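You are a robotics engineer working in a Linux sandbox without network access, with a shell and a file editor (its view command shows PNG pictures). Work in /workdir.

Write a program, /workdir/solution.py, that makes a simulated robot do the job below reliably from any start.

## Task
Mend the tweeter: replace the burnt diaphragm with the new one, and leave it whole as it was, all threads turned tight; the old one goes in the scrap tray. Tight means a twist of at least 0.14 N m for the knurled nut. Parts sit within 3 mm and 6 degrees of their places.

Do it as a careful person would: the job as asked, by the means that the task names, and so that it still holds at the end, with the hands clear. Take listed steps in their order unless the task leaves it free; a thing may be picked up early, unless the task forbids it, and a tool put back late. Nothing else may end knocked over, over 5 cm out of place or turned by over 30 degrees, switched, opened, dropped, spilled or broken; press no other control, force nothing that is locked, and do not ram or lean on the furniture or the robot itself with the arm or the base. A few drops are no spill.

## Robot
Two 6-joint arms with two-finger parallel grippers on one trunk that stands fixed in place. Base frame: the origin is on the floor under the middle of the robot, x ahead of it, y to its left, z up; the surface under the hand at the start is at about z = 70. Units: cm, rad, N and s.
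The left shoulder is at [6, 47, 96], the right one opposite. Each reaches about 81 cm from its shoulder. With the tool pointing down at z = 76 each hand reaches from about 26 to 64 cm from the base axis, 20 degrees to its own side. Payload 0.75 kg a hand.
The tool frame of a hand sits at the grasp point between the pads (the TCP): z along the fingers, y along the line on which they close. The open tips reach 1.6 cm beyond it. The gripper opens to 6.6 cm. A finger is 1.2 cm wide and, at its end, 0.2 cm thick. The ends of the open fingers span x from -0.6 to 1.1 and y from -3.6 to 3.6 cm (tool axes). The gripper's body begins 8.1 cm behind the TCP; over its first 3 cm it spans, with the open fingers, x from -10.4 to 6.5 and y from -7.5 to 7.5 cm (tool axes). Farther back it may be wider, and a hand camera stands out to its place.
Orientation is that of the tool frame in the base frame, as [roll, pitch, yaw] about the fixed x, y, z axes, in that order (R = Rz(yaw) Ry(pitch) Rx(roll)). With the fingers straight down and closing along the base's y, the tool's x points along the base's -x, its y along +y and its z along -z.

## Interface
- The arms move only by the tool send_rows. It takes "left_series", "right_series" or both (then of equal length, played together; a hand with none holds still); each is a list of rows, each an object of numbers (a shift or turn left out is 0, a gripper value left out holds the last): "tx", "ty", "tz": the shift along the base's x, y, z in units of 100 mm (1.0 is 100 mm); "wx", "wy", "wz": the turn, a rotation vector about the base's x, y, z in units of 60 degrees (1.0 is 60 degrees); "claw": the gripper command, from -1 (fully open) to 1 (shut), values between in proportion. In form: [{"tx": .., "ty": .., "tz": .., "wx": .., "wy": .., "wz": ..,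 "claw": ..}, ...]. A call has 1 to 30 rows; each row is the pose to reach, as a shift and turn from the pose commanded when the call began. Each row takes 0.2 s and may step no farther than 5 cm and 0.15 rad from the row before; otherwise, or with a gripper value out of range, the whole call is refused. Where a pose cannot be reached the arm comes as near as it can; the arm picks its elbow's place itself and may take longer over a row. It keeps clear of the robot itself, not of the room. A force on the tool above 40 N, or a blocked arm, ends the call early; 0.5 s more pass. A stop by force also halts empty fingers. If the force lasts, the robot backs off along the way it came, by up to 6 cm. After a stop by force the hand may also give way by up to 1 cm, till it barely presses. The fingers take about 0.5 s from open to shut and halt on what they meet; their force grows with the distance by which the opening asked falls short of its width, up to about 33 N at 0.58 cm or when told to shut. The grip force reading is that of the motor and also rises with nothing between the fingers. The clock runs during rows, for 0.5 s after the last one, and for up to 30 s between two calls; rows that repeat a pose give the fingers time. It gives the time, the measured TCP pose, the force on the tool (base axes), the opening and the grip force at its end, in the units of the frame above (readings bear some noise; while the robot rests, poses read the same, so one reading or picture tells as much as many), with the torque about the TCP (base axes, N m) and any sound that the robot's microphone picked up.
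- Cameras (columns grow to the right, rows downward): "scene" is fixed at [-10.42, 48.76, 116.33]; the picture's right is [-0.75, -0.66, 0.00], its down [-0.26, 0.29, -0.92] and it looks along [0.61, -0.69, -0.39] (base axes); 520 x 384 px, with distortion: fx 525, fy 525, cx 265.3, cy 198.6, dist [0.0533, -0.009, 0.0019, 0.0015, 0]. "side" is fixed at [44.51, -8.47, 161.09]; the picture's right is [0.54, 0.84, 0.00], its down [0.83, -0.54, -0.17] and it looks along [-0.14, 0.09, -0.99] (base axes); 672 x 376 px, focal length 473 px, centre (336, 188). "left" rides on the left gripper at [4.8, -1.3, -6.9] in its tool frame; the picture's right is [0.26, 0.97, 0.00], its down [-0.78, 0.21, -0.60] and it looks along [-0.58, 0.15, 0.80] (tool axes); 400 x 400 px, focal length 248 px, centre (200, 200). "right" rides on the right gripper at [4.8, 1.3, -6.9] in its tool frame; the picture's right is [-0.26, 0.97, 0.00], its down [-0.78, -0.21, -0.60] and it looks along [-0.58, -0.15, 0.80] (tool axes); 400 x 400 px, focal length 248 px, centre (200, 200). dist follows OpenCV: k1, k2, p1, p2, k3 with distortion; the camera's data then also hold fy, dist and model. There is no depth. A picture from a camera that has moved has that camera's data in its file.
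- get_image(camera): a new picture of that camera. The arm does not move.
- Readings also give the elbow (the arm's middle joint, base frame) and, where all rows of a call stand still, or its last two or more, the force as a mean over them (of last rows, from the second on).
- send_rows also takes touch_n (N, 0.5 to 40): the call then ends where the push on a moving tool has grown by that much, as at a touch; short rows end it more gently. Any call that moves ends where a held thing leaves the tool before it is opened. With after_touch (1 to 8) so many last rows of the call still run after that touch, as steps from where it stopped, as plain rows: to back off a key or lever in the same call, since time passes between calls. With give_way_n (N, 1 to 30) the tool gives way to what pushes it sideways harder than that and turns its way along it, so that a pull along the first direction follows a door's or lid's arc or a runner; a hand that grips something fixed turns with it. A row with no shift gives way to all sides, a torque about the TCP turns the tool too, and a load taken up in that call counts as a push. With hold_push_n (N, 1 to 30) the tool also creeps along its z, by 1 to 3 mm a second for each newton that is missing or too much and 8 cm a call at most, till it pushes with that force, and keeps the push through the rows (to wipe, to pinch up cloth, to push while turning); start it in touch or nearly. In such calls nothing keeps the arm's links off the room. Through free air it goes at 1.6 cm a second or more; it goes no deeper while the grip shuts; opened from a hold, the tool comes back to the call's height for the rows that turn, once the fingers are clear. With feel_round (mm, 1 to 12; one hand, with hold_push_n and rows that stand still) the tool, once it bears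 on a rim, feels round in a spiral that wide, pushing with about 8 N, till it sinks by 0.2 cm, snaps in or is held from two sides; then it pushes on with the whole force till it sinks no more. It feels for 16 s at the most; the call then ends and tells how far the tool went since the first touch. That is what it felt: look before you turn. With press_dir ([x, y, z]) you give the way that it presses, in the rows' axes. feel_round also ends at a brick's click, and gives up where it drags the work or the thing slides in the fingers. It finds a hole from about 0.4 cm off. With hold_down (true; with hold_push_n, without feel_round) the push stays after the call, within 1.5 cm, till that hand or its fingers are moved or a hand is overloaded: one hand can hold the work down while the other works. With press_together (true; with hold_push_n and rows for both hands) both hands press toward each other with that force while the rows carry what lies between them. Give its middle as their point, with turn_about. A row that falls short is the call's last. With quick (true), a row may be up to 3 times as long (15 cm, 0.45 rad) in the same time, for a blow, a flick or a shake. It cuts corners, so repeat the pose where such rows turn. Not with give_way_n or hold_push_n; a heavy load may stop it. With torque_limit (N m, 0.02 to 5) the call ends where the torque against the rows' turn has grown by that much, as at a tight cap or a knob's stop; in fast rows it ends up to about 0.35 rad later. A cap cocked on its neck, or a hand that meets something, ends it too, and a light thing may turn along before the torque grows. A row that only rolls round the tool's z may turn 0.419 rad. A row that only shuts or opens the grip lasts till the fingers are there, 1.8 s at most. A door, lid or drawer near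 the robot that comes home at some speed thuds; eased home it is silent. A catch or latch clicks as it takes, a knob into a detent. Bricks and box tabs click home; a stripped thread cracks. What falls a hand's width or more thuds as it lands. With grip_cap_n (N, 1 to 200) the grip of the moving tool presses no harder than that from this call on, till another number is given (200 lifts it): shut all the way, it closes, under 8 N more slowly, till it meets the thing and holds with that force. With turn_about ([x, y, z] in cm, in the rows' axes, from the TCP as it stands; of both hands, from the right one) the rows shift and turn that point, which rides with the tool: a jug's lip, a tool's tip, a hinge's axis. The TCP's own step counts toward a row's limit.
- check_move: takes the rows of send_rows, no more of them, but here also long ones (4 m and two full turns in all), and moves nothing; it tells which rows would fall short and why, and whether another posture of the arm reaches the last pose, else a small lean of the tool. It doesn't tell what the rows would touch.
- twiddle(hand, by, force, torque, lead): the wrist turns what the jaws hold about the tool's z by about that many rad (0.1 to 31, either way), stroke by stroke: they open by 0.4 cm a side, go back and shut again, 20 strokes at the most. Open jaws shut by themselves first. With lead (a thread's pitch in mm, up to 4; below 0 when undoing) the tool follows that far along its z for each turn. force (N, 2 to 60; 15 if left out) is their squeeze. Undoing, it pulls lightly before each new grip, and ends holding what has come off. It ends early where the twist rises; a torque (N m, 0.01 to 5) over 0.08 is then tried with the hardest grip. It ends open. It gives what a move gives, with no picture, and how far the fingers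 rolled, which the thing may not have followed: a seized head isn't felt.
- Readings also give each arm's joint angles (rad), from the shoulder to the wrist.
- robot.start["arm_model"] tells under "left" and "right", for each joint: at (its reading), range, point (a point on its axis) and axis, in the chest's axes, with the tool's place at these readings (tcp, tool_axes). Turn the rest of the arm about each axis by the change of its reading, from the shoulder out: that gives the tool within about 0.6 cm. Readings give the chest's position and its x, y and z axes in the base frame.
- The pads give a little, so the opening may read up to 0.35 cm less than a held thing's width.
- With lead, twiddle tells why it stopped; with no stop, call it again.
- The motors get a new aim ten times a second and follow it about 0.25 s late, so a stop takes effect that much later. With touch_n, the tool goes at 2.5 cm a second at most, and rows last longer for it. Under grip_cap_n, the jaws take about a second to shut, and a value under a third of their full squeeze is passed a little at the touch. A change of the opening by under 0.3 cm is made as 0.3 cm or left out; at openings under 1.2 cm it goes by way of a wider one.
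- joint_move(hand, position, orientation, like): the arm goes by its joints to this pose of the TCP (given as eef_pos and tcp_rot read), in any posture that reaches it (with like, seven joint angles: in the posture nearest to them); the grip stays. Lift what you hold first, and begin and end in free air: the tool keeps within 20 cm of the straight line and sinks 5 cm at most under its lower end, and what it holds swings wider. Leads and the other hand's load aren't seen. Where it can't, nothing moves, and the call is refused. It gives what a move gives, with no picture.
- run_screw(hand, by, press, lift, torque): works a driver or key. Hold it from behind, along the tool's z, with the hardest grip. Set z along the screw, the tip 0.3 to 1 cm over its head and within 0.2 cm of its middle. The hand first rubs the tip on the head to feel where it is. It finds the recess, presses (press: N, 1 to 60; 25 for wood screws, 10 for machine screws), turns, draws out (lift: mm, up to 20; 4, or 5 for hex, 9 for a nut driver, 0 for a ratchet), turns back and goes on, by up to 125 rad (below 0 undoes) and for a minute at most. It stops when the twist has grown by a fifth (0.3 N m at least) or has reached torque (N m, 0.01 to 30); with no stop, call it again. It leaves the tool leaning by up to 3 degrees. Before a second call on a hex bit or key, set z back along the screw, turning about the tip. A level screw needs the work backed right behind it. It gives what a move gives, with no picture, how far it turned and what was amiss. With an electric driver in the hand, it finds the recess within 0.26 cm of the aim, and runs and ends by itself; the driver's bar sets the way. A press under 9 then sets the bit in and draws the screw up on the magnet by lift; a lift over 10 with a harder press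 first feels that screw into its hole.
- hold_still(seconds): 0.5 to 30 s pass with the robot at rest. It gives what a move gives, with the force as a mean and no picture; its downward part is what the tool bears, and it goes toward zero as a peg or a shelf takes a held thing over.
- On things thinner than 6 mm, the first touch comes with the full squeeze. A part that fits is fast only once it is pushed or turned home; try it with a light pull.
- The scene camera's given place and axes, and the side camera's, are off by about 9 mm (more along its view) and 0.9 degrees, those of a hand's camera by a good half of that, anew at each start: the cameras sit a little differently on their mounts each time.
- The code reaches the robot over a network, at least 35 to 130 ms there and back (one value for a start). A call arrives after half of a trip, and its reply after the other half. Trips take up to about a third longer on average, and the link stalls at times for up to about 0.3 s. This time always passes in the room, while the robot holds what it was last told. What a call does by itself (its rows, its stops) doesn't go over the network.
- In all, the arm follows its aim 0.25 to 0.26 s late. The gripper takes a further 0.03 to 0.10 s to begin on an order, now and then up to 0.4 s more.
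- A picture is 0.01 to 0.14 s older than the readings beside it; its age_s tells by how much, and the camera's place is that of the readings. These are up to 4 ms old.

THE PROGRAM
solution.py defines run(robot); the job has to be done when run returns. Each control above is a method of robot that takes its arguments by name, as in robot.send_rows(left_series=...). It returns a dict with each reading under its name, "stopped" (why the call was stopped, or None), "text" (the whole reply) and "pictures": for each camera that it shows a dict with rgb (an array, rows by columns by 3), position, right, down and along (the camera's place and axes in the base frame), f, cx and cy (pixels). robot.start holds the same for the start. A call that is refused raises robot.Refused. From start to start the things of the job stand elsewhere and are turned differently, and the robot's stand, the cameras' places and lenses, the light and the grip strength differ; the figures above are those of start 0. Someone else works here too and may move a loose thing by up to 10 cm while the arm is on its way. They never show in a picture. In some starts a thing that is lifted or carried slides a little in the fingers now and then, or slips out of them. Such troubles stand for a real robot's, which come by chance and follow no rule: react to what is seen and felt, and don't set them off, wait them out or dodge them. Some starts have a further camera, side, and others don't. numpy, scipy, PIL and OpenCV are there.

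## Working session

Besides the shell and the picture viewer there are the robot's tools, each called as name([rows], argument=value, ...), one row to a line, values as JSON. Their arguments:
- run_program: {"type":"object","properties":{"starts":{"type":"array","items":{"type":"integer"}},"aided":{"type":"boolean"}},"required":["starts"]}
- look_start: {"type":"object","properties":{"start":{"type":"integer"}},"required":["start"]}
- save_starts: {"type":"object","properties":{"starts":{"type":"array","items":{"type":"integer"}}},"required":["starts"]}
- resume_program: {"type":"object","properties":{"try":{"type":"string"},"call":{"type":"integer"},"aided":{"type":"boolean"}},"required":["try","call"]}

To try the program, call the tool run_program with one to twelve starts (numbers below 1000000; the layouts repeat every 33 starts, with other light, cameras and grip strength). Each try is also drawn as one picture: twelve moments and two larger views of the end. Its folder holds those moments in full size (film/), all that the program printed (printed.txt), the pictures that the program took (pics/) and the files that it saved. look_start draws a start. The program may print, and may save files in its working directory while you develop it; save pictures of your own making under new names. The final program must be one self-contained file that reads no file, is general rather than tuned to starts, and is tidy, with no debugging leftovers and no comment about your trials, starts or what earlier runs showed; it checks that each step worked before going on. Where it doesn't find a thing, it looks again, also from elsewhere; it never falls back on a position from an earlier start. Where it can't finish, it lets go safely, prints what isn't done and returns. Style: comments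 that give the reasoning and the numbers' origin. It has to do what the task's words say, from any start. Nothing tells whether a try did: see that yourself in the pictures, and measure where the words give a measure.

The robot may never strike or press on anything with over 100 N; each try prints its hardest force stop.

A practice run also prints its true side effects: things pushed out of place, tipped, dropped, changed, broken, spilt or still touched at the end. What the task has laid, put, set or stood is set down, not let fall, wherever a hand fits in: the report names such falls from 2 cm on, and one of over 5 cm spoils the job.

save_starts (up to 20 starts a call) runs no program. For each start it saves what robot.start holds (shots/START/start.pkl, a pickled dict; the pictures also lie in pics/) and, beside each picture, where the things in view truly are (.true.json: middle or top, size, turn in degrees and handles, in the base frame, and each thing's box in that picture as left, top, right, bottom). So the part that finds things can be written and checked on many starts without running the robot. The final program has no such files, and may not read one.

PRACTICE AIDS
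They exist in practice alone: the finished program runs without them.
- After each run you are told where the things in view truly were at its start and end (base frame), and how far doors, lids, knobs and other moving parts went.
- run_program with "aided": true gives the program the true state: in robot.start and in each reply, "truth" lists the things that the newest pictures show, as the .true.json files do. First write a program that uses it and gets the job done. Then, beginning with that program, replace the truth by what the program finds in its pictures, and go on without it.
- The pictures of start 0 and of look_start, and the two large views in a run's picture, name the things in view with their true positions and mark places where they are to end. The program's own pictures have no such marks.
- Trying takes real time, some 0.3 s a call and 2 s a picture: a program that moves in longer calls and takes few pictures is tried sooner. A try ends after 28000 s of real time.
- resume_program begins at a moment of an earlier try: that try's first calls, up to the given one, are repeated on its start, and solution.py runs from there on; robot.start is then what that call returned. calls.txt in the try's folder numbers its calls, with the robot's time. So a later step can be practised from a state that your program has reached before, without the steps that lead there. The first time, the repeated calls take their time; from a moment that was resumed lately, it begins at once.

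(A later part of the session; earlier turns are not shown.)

```bash
cd /workdir; grep -n "checkpoint" runs/035_start375/log.txt; sed -n '/checkpoint 2/,$p' runs/035_start375/log.txt | grep -v "roll 2\.\|reset" | head -48 | sed 's/  */ /g; s/ M\[[^]]*\]//; s/ stale//' | cut -c1-170
```

```text
2:=== checkpoint 0 at call 0 t=None
21:=== checkpoint 1 at call 28 t=40.2
63:=== checkpoint 2 at call 74 t=135.7
=== checkpoint 2 at call 74 t=135.7
 #74 t=135.7 PLAN cover aside: right grasp yaw -90 lean 0 -> [ -8.5 -16.5 0. ] y180.0 t0.0 aside
 #74 t=135.7 PLAN left nut aside: left grasp yaw -30 lean 0 -> [-8.5 11.5 0. ] y-0.0 t0.0 aside
 #78 t=146.6 pic 17 l magnet 1.00/59 innov mm [ 3.5 -5.8 8.2] deg [-1.1 -0.9 0.1]
 #79 t=147.9 settle True calls 1 miss mm [1.8 0.6 1. ] deg [-0.1 0. 0.2]
 #96 t=165.1 settle False calls 16 miss mm [ 0.1 1.2 -3.9] deg [0.4 0.1 0.4]
 #97 t=165.1 pic 18 l magnet not seen [(0.05, 55)]
 #113 t=180.8 settle False calls 16 miss mm [-0.3 1.6 -3.7] deg [0.5 0.2 0.4]
 #114 t=182.4 PLAN cover aside: right grasp yaw -90 lean 0 -> [ -8.5 -16.5 0. ] y180.0 t0.0 aside
 #114 t=182.4 PLAN left nut aside: left grasp yaw -30 lean 0 -> [-8.5 11.5 0. ] y-0.0 t0.0 aside
 #116 t=187.0 pic 19 l magnet not seen [(0.14, 59)]
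 #133 t=204.2 settle False calls 16 miss mm [ 0.7 -0.1 -3.7] deg [-0.5 -0.4 0.4]
 #134 t=204.2 pic 20 l magnet not seen [(0.11, 54)]
 #150 t=220.0 settle False calls 16 miss mm [ 0.3 0.3 -3.8] deg [-0.5 -0.3 0.4]
 #158 t=229.0 settle True calls 6 miss mm [-1.1 0.8 -2.2] deg [-0.1 -1.1 0.4]
 #161 t=234.6 roll -2.837 tool [0.31 2.82 8.4 ] w2.05 g33.0 F[3.4, -4.4, 11.4] lag[ 0 -13 13 3 -12 13] nut [0.05 3. 5.7 ] y-37 t0
 #164 t=240.6 settle True calls 2 miss mm [-0.5 -0.2 -1.8] deg [ 0.2 0. -0.2]
 #167 t=243.4 settle True calls 2 miss mm [-1. 0.7 -1.6] deg [ 0.2 0. -0.1]
 #170 t=248.9 roll -2.835 tool [0.18 2.91 8.1 ] w2.03 g32.8 F[2.0, -2.2, 9.6] lag[ 1 -7 -10 0 2 15] nut [0. 3. 5.7] y-88 t0
 #174 t=255.6 settle True calls 3 miss mm [-0.9 -0.3 -1.4] deg [-0.3 -0.2 0. ]
 #177 t=261.2 roll -2.836 tool [0.15 2.97 8.19] w2.05 g32.8 F[-5.4, 6.6, 6.9] lag[ 1 -16 9 0 -13 14] nut [0. 3. 5.8] y-125 t0
 #179 t=266.3 settle True calls 1 miss mm [-0.7 -0.4 -0.6] deg [-0.1 -0.9 -0.2]
 #182 t=271.9 roll -2.836 tool [0.2 2.86 8.14] w2.06 g33.1 F[-1.0, 1.4, 4.6] lag[ -1 -17 11 1 -7 14] nut [-0.1 3. 5.9] y148 t0
 #185 t=277.8 settle True calls 2 miss mm [-0.9 0.3 0.3] deg [0.1 0.2 0.1]
 #188 t=283.4 roll -2.836 tool [0.12 2.96 8.09] w2.05 g33.2 F[5.1, -4.7, 10.9] lag[ 1 -9 -6 0 -2 14] nut [0. 3. 5.9] y83 t0
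 #190 t=288.1 settle True calls 1 miss mm [-0.2 -0.2 0.8] deg [ 0.1 -0.2 -0.2]
 #193 t=293.7 roll -2.834 tool [0.09 3.01 8.07] w2.03 g33.5 F[-2.2, 2.4, 7.3] lag[ 0 -14 2 2 -6 16] nut [0. 3. 6.] y46 t0
 #196 t=302.1 roll -2.835 tool [0.14 2.94 8.08] w2.05 g32.6 F[7.8, -8.8, 8.7] lag[ 1 -10 -6 0 4 15] nut [0. 3. 6.1] y11 t0
 #197 t=303.1 push to [0.14 2.94 8.58] tool [0.2 2.88 8.56] w2.05 g32.9 F[-4.6, 4.4, -1.1] lag[ 1 -49 18 0 -17 -3]
 #198 t=304.5 push to [0.2 2.88 9.7 ] tool [0.09 2.96 8.52] w2.05 g33.0 F[1.2, -1.6, -5.5] lag[ 1 -61 2 -2 0 4]
 #199 t=304.5 pic 21 l magnet not seen [(0.43, 49), (0.73, 33)]
 #199 t=304.5 pic 21 left nut (in the hand) 0.68/34 0.90/31 0.53/34 0.49/43 0.42/45 0.94/31 [0.23 2.63 7.13] y144.2 t1.9 d[ 0.21 -0.51 0.61] true [0. 3.1 6.5] y11 t0
 #199 t=304.5 PLAN cover aside: right grasp yaw -90 lean 0 -> [ -8.5 -16.5 0. ] y180.0 t0.0 aside
 #199 t=304.5 PLAN left nut aside: left grasp yaw 114 lean 0 -> [-8.5 11.5 0. ] y-0.0 t0.0 aside
 #202 t=316.5 pic 22 left nut (in the hand) 0.97/31 [-9.01 11.93 2.54] y-0.1 t0.7 d[ 0. -0. 0.01] true [-5.05 14.98 2.1 ] y-156 t3
 #207 t=321.7 settle True calls 5 miss mm [0. 1. 2.8] deg [-0.3 0.3 0.6]
 #208 t=322.9 push to [-8.22 11.33 3.8 ] tool [-8.53 11.59 3.03] w2.05 g32.9 F[0.0, -0.6, 2.4] lag[-3 -3 -1 1 -1 0]
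 #209 t=324.2 push to [-8.22 11.33 1.88] tool [-8.35 11.41 2.25] w2.05 g32.6 F[-9.1, 10.4, 22.0] lag[ -1 19 -11 -4 -18 3]
 #210 t=325.8 push to [-8.22 11.33 1.13] tool [-8.11 11.19 2.23] w2.05 g33.1 F[-12.2, 14.8, 28.4] lag[ -1 33 -8 -2 -23 -1]
 #211 t=325.8 pic 23 left nut (in the hand) 0.90/31 [-8.41 11.35 0.88] y0.3 t0.3 d[-0.03 0. 0.03] true [-4.91 14.28 0.4 ] y-155 t2
Something lies where the left nut was to go.
 #212 t=327.5 PLAN cover aside: right grasp yaw -90 lean 0 -> [ -8.5 -16.5 0. ] y180.0 t0.0 aside
 #212 t=327.5 PLAN left nut aside: left grasp yaw -30 lean 0 -> [-9.3 1.5 0. ] y-0.0 t0.0 aside
 #214 t=333.6 pic 24 left nut (in the hand) 0.90/31 [-9.45 1.84 2.74] y0.3 t2.0 d[-0. 0.01 -0. ] true [-9.3 5.81 2.2 ] y-155 t3
 #215 t=334.9 settle True calls 1 miss mm [ 0. -0.2 -0.7] deg [-0.1 -0.2 0.1]
 #216 t=336.1 push to [-9.02 1.33 4.13] tool [-9.04 1.55 3.6 ] w2.05 g33.1 F[1.5, -1.6, 2.2] lag[ 1 -6 -2 -2 0 5]
 #217 t=337.3 push to [-9.02 1.33 2.6 ] tool [-9.11 1.45 2.4 ] w2.05 g32.9 F[-5.2, 9.7, 6.1] lag[ 0 -1 -12 3 -6 0]
 #218 t=338.3 push to [-9.02 1.33 1.86] tool [-9.01 1.29 2.4 ] w2.05 g32.6 F[-7.5, 10.4, 12.0] lag[ 0 12 -13 -6 -11 0]
```

```bash
cd /workdir && ls runs | tail -20 && cat src/d_arm.py
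```

```text
031_start2
032_start2
033_start4
034_start101
034_start1037
034_start1141
034_start1245
034_start205
034_start309
034_start413
034_start517
034_start621
034_start725
034_start829
034_start933
035_start309
035_start342
035_start375
035_start63
035_start64
# ---------------------------------------------------------------- an arm

FULL_WIDTH = 6.6
LEAST_SLACK = 0.7      # cm short of full stretch, which leaves the elbow bent by 0.3 rad
STROKE = 2.85          # rad that the wrist may roll to either side; its range is 3.05
SHOULDER, WRIST, PITCH, ROLL = 1, [3, 4, 5], 4, 5


def claw_for(width):
    return float(np.clip(1 - 2 * width / FULL_WIDTH, -1, 1))


class Arm:
    """One arm, moved by the true pose of its tool in the room.

    The readings are off by a steady error in each joint. Those errors, the robot's place
    in the room and the camera's seat on its mount are the state of a Kalman filter that
    each picture of the magnet improves. Friction leaves each joint a dead band; it is fed
    forward, and what is left is learned from the readings.
    """

    def __init__(self, robot, side):
        self.robot, self.side = robot, side
        self.sign = 1 if side == "left" else -1
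        self.chain = Chain(robot.start, side)
        self.read(robot.start)
        self.command = self.chain.forward(self.q)
        self.aim, self.ready = self.q.copy(), self.q.copy()
        # Joint errors, base shift and yaw, twist of the camera, lean of the arm's mount.
        self.state = np.zeros(18)
        self.covariance = np.diag(np.r_[[0.035] * 6, 4.0, 4.0, 1.0, 0.06, [0.007] * 3, [0.4] * 3, 0.01, 0.01] ** 2)
        self.last_seen = self.q.copy()
        self.learned, self.kick = np.zeros((2, 6)), np.full(6, 0.005)
        s = -self.sign
        axes = np.array([[-0.256 * s, 0.967, 0], [-0.778, -0.207 * s, -0.597], [-0.578, -0.153 * s, 0.802]])
        self.nominal_mount = pose((4.8, 1.3 * s, -6.9), Rotation.from_matrix(axes.T).as_matrix())

    # ---- where the tool is

    def read(self, reply):
        """Joins the read angles and the read pose, whose angles scatter alike (0.6 mrad) and
        whose place scatters by 0.12 mm. The pose alone says little about a stretched elbow."""
        self.reply = reply
        q = np.array(reply[self.side + "_joint angles"])[self.chain.used]
        R = Rotation.from_euler("xyz", reply[self.side + "_tcp_rot"]).as_matrix()
        T, J = self.chain.forward(q, True)
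        weight = np.repeat([1, 0.0006 / 0.012], 3)
        error = weight * np.r_[turn_vector(R @ T[:3, :3].T), reply[self.side + "_eef_pos"] - T[:3, 3]]
        J = J * weight[:, None]
        self.q = q + np.linalg.solve(J.T @ J + np.eye(6), J.T @ error)
        self.width = float(reply[self.side + "_gripper_width"])

    def base(self, state=None):
        state = self.state if state is None else state
        return flat(*state[6:10]) @ turned(np.eye(4), (*state[16:], 0), self.chain.shoulder)

    def origin(self):
        """Where the robot stands in the room."""
        return self.state[6:9]

    def mount(self, state=None):
        state = self.state if state is None else state
        return twist(state[10:16]) @ self.nominal_mount

    def tool(self, state=None):
        state = self.state if state is None else state
        return self.base(state) @ self.chain.forward(self.q + state[:6])

    def camera(self, state=None):
        return self.tool(state) @ self.mount(state)

    def joints_for(self, T, near):
        return self.chain.inverse(inv(self.base()) @ T, near, self.state[:6])

    def slack(self, T):
        """How much farther the wrist could stretch at a pose, or at each of many. Low down,
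        the shoulder's stop keeps the upper arm from pointing at the wrist."""
        chain = self.chain
        wrist = apply(inv(self.base()), T[..., :3, 3] - chain.hand * T[..., :3, 2]) - chain.shoulder
        out, up = np.linalg.norm(wrist[..., :2], axis=-1), wrist[..., 2]
        # LEAST_SLACK alone keeps the shoulder 0.03 to 0.07 rad off its stop; 0.02 less will do.
        rise = np.maximum(np.arctan2(up, out), chain.least_rise - self.state[SHOULDER] - 0.02)
        return chain.fore - np.hypot(out - chain.upper * np.cos(rise), up - chain.upper * np.sin(rise))

    def roll_for(self, T):
        """How far the wrist is rolled, clockwise, at upright poses: it makes up the difference
        between the arm's heading and the tool's."""
        out = T[..., :2, 3] - apply(self.base(), self.chain.shoulder)[:2]
        return wrap(np.arctan2(out[..., 1], out[..., 0]) - np.arctan2(-T[..., 0, 1], T[..., 1, 1]))

    def bend(self, T):
        """The angle between forearm and tool at each of some poses."""
        upper, fore = self.chain.upper, self.chain.fore
        wrist = T[:, :3, 3] - self.chain.hand * T[:, :3, 2] - apply(self.base(), self.chain.shoulder)
        far, out = np.linalg.norm(wrist, axis=1), np.linalg.norm(wrist[:, :2], axis=1)
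        cosine = (upper ** 2 + far ** 2 - fore ** 2) / (2 * upper * far)
        rise = np.arctan2(wrist[:, 2], out) + np.arccos(np.minimum(cosine, 1))
        forearm = wrist - upper * np.c_[wrist[:, :2] * (np.cos(rise) / out)[:, None], np.sin(rise)]
        return np.arccos(np.clip((forearm * T[:, :3, 2]).sum(axis=1) / fore, -1, 1))

    def cheapest(self, poses, costs):
        """The number of the cheapest of some leaning poses that the joints reach, or None."""
        for k in np.argsort(costs)[:min(np.isfinite(costs).sum(), 60)]:
            T = poses[k]
            q = self.joints_for(T, self.joints_for(downward(T[:3, 3] + UP * 5, yaw_of(T)), self.ready))
            miss = untwist(inv(T) @ self.base() @ self.chain.forward(q + self.state[:6]))
            in_range = 0 < q[PITCH] < self.chain.limits[PITCH, 1] - 0.1 and abs(wrap(q[ROLL])) < STROKE
            if np.abs(miss).max() < 0.02 and in_range:
                return k
        return None

    def within_reach(self, T, pivot=None):
        """Leans a pose, about its fingertips or a pivot, till the elbow stays a little bent."""
        pivot = apply(T, (0, 0, TIP)) if pivot is None else pivot
        axis = np.cross(pivot - apply(self.base(), self.chain.shoulder), UP)
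        for _ in range(200):
            if self.slack(T) > LEAST_SLACK:
                break
            T = turned(T, 0.003 * axis / np.linalg.norm(axis), pivot)
        return T

    def jacobian(self, point):
        """How the joints turn the tool and shift one of its points, in the room."""
        T, J = self.chain.forward(self.q + self.state[:6], True)
        J[3:] += np.cross(J[:3].T, T[:3, :3] @ point).T
        R = self.base()[:3, :3]
        return np.vstack([R @ J[:3], R @ J[3:]])

    # ---- seeing

    def picture(self):
        picture = Picture(self.robot.get_image(camera=self.side)["pictures"][self.side])
        if not self.knows_mount() and self.width > FULL_WIDTH - 0.1:
            self.see_fingers(picture)
        picture.camera = self.camera()
        return picture

    def own_solids(self):
        return [apply(inv(self.mount()), solid) for solid in finger_solids(self.width)]

    def absorb(self, predict, fit_with, noise):
        """One step of the filter. predict gives a thing's pose in the camera's frame from a
        state; fit_with fits it to the picture from that pose and its covariance."""
        prior = predict(self.state)
        H = np.array([untwist(inv(prior) @ predict(self.state + 1e-5 * e)) / 1e-5 for e in np.eye(len(self.state))]).T
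        S = H @ self.covariance @ H.T + noise
        fit = fit_with(prior, S)
        if fit is not None:
            gain = self.covariance @ H.T @ np.linalg.inv(S)
            self.state = self.state + gain @ untwist(inv(prior) @ fit.pose)
            self.covariance = self.covariance - gain @ (S - fit.covariance) @ gain.T
        return fit

    def knows_mount(self):
        return self.covariance[15, 15] < 0.1 ** 2

    def see_fingers(self, picture):
        """Finds the camera's seat from the outlines of the open fingers. Only strong edges
        count, since the fingers' own facets offer a false fit some 5 mm away."""
        table = finger_edges(self.width)

        def model(eye):
            return table

        def fit_with(prior, S):
            starts = [picture.search(model, [shifted(prior, (0, 0, z))], None, 40) for z in np.arange(-1.5, 1.6, 0.5)]
            fits = [picture.fit(model, prior, S, None, start, (12, 8, 5, 3, 2, 2), least=25) for start in starts]
            best = max(fits, key=lambda fit: fit.share)
            return best if best.share > 0.75 else None

        self.absorb(lambda state: inv(self.mount(state)), fit_with, spread(2e-4, 0.003))

    def doubt_magnet(self):
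        """Work on the tweeter may shift it by 1 mm and turn it by a degree between its cleats."""
        swing = 0.015 * np.array([-self.state[7], self.state[6], 0, 1])
        self.covariance[6:10, 6:10] += np.outer(swing, swing) + np.diag([0.08, 0.08, 0, 0]) ** 2

    def see_magnet(self, picture, solids):
        """Corrects the arm's place from the magnet's edges; solids (room) may hide them."""
        # The links sag a little differently in each posture.
        moved = min(np.abs(self.q - self.last_seen)[:5].max(), 0.5)
        self.covariance[:6, :6] += np.eye(6) * (0.0003 + 0.004 * moved) ** 2

        def hidden_at(T):
            return picture.mask(self.own_solids() + [apply(T, solid) for solid in solids])

        def fit_with(prior, S):
            J = picture.trace(magnet_edges, prior, None)[3]
            if len(J) < 20:
                return None
            doubt = float(np.sqrt(np.einsum("pi,ij,pj->p", J, S, J).max()))
            start = prior
            if doubt > 2.5:
                starts = [prior @ flat(0, 0, z, yaw) for z in (0, -0.8, 0.8, -1.6, 1.6)
                          for yaw in (0, -0.04, 0.04, -0.08, 0.08)][:25 if doubt > 6 else 1]
                start = picture.search(magnet_edges, starts, picture.mask(self.own_solids()),
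                                       2 * int(min(1.5 * doubt, 25)))
                start = picture.fit(magnet_edges, prior, S, hidden_at(start), start, (8, 6, 4)).pose
            fit = picture.fit(magnet_edges, prior, S, hidden_at(start), start, (4, 3, 2, 2))
            return fit if fit.share > 0.75 and fit.count >= 20 else None

        # The read pose itself scatters by about 0.25 mm and 0.5 mrad.
        fit = self.absorb(lambda state: inv(self.camera(state)), fit_with, spread(5e-4, 0.025))
        if fit is not None:
            self.last_seen = self.q.copy()
            picture.camera = inv(fit.pose)
        return fit

    # ---- moving

    def band(self, q):
        """By how much each joint's command must lead it to turn it backward and forward.
        Measured with test moves; the shoulder's grows with the weight that it carries."""
        reach = np.linalg.norm((self.chain.forward(q)[:3, 3] - self.chain.shoulder)[:2])
        middle = np.array([0.5, -0.55 * reach, -4, 1, -1, 0])
        half = np.array([2.5, 9 + 0.245 * reach, 8, 3, 4, 3])
        return np.array([middle - half, middle + half]) / 1000 + self.learned

    def send(self, rows, end, **options):
        """Sends rows that end at a commanded pose. A stop leaves the command at a pose that
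        no reading tells, so it is then set anew, to where the arm rests."""
        self.read(self.robot.send_rows(**{self.side + "_series": rows}, **options))
        self.command = end
        if not self.reply["stopped"]:
            return True
        self.reset_command(self.chain.forward(self.q + self.band(self.q).mean(axis=0)))
        return False

    def play(self, aims, claw=None, **options):
        """Sends joint aims as rows, adding rows where a step would be too long."""
        poses, last = [], self.command
        for aim in aims:
            T = self.chain.forward(aim)
            step = untwist(inv(last) @ T)
            count = max(1, int(np.ceil(max(np.linalg.norm(step[:3]) / 0.145, np.linalg.norm(step[3:]) / 4.8))))
            poses += [between(last, T, k / count) for k in range(1, count + 1)]
            last = T
        for first in range(0, len(poses), 30):
            rows = []
            for T in poses[first:first + 30]:
                shift = (T[:3, 3] - self.command[:3, 3]) / 10
                spin = turn_vector(T[:3, :3] @ self.command[:3, :3].T) / (np.pi / 3)
                row = dict(zip(("tx", "ty", "tz", "wx", "wy", "wz"), map(float, np.r_[shift, spin])))
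                if claw is not None:
                    row["claw"] = float(claw)
                rows.append(row)
            if not self.send(rows, T, **options):
                return False
        self.aim = np.array(aims[-1])
        return True

    def roll(self, *steps, pace=0.41, **options):
        """Works the wrist's roll and the jaws alone. Each step is an angle to roll to
        (clockwise from above, by pace a row) and an opening that the jaws take first."""
        rows, first = [], self.chain.clockwise * self.aim[ROLL]
        angle = first
        for goal, width in steps:
            for at in np.linspace(angle, goal, int(np.ceil(abs(goal - angle) / pace)) + 1):
                spin = self.command[:3, 2] * (at - first) / (np.pi / 3)
                rows.append(dict(zip(("wx", "wy", "wz", "claw"), map(float, np.r_[spin, claw_for(width)]))))
            angle = goal
        self.aim[ROLL] = self.chain.clockwise * angle
        return self.send(rows, self.command @ pose(R=turn(UP * (angle - first))), **options)

    def rolled(self):
        return self.chain.clockwise * self.q[ROLL]

    def twist_felt(self):
        """The torque that resists a clockwise roll."""
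        return -float(self.chain.forward(self.q)[:3, 2] @ self.reply[self.side + "_wrist_torque"])

    def reset_command(self, T):
        """Goes to a pose of the base frame by joint_move, which leaves the command known."""
        like = np.zeros(7)
        self.aim = self.chain.inverse(T, self.q)
        like[self.chain.used] = self.aim
        self.read(self.robot.joint_move(hand=self.side, position=T[:3, 3].tolist(), like=like.tolist(),
                                        orientation=Rotation.from_matrix(T[:3, :3]).as_euler("xyz").tolist()))
        self.command = T

    def follow(self, path, claw=None, free=True):
        """Leads the joints along a path, each from the side of its band that it goes to."""
        before = self.q.copy()
        points = np.array([before] + list(path))
        way, aims = np.zeros(6), []
        for k in range(1, len(points)):
            # A joint turns round only for more than its stick-slip of some 2 mrad.
            ahead = points[min(k + 2, len(points) - 1)] - points[k - 1]
            way = np.where(np.abs(ahead) > 0.002, np.sign(ahead), way)
            band = self.band(points[k])
            aims.append(points[k] + band.mean(axis=0) + way * (band[1] - band[0]) / 2)
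        if not self.play(aims + aims[-1:], claw):
            return False
        if free:
            for j in np.flatnonzero(way):
                miss = points[-1, j] - self.q[j]
                if way[j] * (self.q[j] - before[j]) > 0.003 or way[j] * miss > 0.003:
                    self.learned[int(way[j] > 0), j] += 0.5 * np.clip(miss, -0.015, 0.015)
                    self.learned[int(way[j] < 0), j] += 0.2 * np.clip(miss, -0.015, 0.015)
            self.learned = np.clip(self.learned, -0.025, 0.025)
        return True

    def route(self, goals, speed):
        """Joint angles along straight lines through these poses, by speed cm a row."""
        path, start, q = [], self.tool(), self.q
        for goal in map(self.within_reach, goals):
            end = q
            for share in (0.5, 1):
                end = self.joints_for(between(start, goal, share), end)
            detour = np.eye(6)[ROLL] * (wrap(end[ROLL]) - end[ROLL])
            count = int(np.ceil(max(np.linalg.norm(goal[:3, 3] - start[:3, 3]) / speed,
                                    np.abs(end + detour - q).max() / 0.13, 1)))
            for share in np.arange(1, count + 1) / count:
                q = self.joints_for(self.within_reach(between(start, goal, share)), q)
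                path.append(q + share * detour)
            # A repeated row keeps the lagging arm from cutting the corner.
            path.append(path[-1])
            start, q = goal, path[-1]
        return path[:-1]

    def sweep(self, start, goal):
        """Poses, about 1 cm or 0.15 rad apart, that the tool passes between two."""
        rolls = self.roll_for(np.array([start, goal]))
        detour = rolls[1] - rolls[0] - wrap(rolls[1] - rolls[0])
        count = int(max(np.linalg.norm((goal - start)[:3, 3]), abs(rolls[1] - rolls[0]) / 0.15)) + 2
        return [between(start, goal, share) @ flat(0, 0, 0, share * detour) for share in np.linspace(0, 1, count)]

    def move(self, *goals, speed=2.5, claw=None, free=True):
        return self.follow(self.route(goals, speed), claw, free)

    def nudge(self, change):
        """Turns joints by a few mrad. A short kick breaks the static friction; after it each
        command rests in the middle of its band, where the joint doesn't creep."""
        band = self.band(self.q)
        half = (band[1] - band[0]) / 2
        goal, way = self.q + change, np.sign(change)
        rest = goal + band.mean(axis=0)
        self.play([rest + way * (half + self.kick), rest + way * half * 0.6])
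        self.kick = np.clip(self.kick + 0.6 * way * (goal - self.q), -0.003, 0.012)

    def miss(self, goal, point, landing):
        """The turn and shift that a point of the tool lacks. With a landing height it is
        judged where the shoulder alone would bring it down to that height."""
        T = self.tool()
        at, wanted = apply(T, point), apply(goal, point)
        if landing is not None:
            arc = self.jacobian(point)[3:, SHOULDER]
            at[:2] += arc[:2] / arc[2] * (landing - at[2])
        return np.r_[turn_vector(goal[:3, :3] @ T[:3, :3].T), wanted - at]

    def settle(self, goal, point=(0, 0, TIP), side=0.07, height=0.15, yaw=0.03, landing=None, tries=16):
        """Brings a point of the tool to its place at goal, within these bounds. The whole arm
        comes to some mm; the shoulder then sets the height, and the wrist, whose friction is
        least, does the rest."""
        point = np.array(point, float)
        goal = self.within_reach(goal, apply(goal, point))
        for _ in range(tries):
            miss = self.miss(goal, point, landing)
            off = np.linalg.norm(miss[3:5])
            if abs(miss[5]) > 0.8 or np.linalg.norm(miss[:2]) > 0.025 or off > 0.45:
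                aside = self.miss(goal, point, None)[3:] - miss[3:]
                self.move(shifted(goal, -aside), speed=0.8)
            elif abs(miss[5]) > height:
                self.follow([self.q + np.eye(6)[SHOULDER] * miss[5] / self.jacobian(point)[5, SHOULDER]])
            elif off > side or abs(miss[2]) > yaw:
                J = self.jacobian(point)[[2, 3, 4]][:, WRIST]
                change = np.zeros(6)
                change[WRIST] = np.linalg.solve(J, miss[[2, 3, 4]])
                least = np.array([0.6 * side / self.chain.hand] * 2 + [0.6 * yaw])
                change[WRIST] *= np.abs(change[WRIST]) > least
                self.nudge(change)
            else:
                return True
        return False

    def sink(self, depth, point=(0, 0, TIP)):
        """Lowers the tool by the shoulder alone, along an arc that miss() foresees."""
        band = self.band(self.q)
        change = -depth / self.jacobian(np.array(point, float))[5, SHOULDER]
        first = self.q + band.mean(axis=0)
        first[SHOULDER] = self.q[SHOULDER] + band[1, SHOULDER]
        count = max(2, int(depth / 0.2))
        self.play([first + np.eye(6)[SHOULDER] * change * min(k / count, 1) for k in range(count + 2)])

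    def rest(self, width=None):
        """Takes all push off the joints, so that the arm stays where it is; may set the opening."""
        rest = self.q + self.band(self.q).mean(axis=0)
        self.play([rest] * (1 if width is None else 3), None if width is None else claw_for(width))

    def land(self, goal):
        """Lowers what is held till it bears: the soft arm then stays above its aim, and
        pushes with some 15 N for each cm."""
        for depth in (0.25, 0.5, 0.75):
            self.move(raised(goal, -depth), speed=0.3, free=False)
            if self.tool()[2, 3] > goal[2, 3] - depth + 0.22:
                return
```

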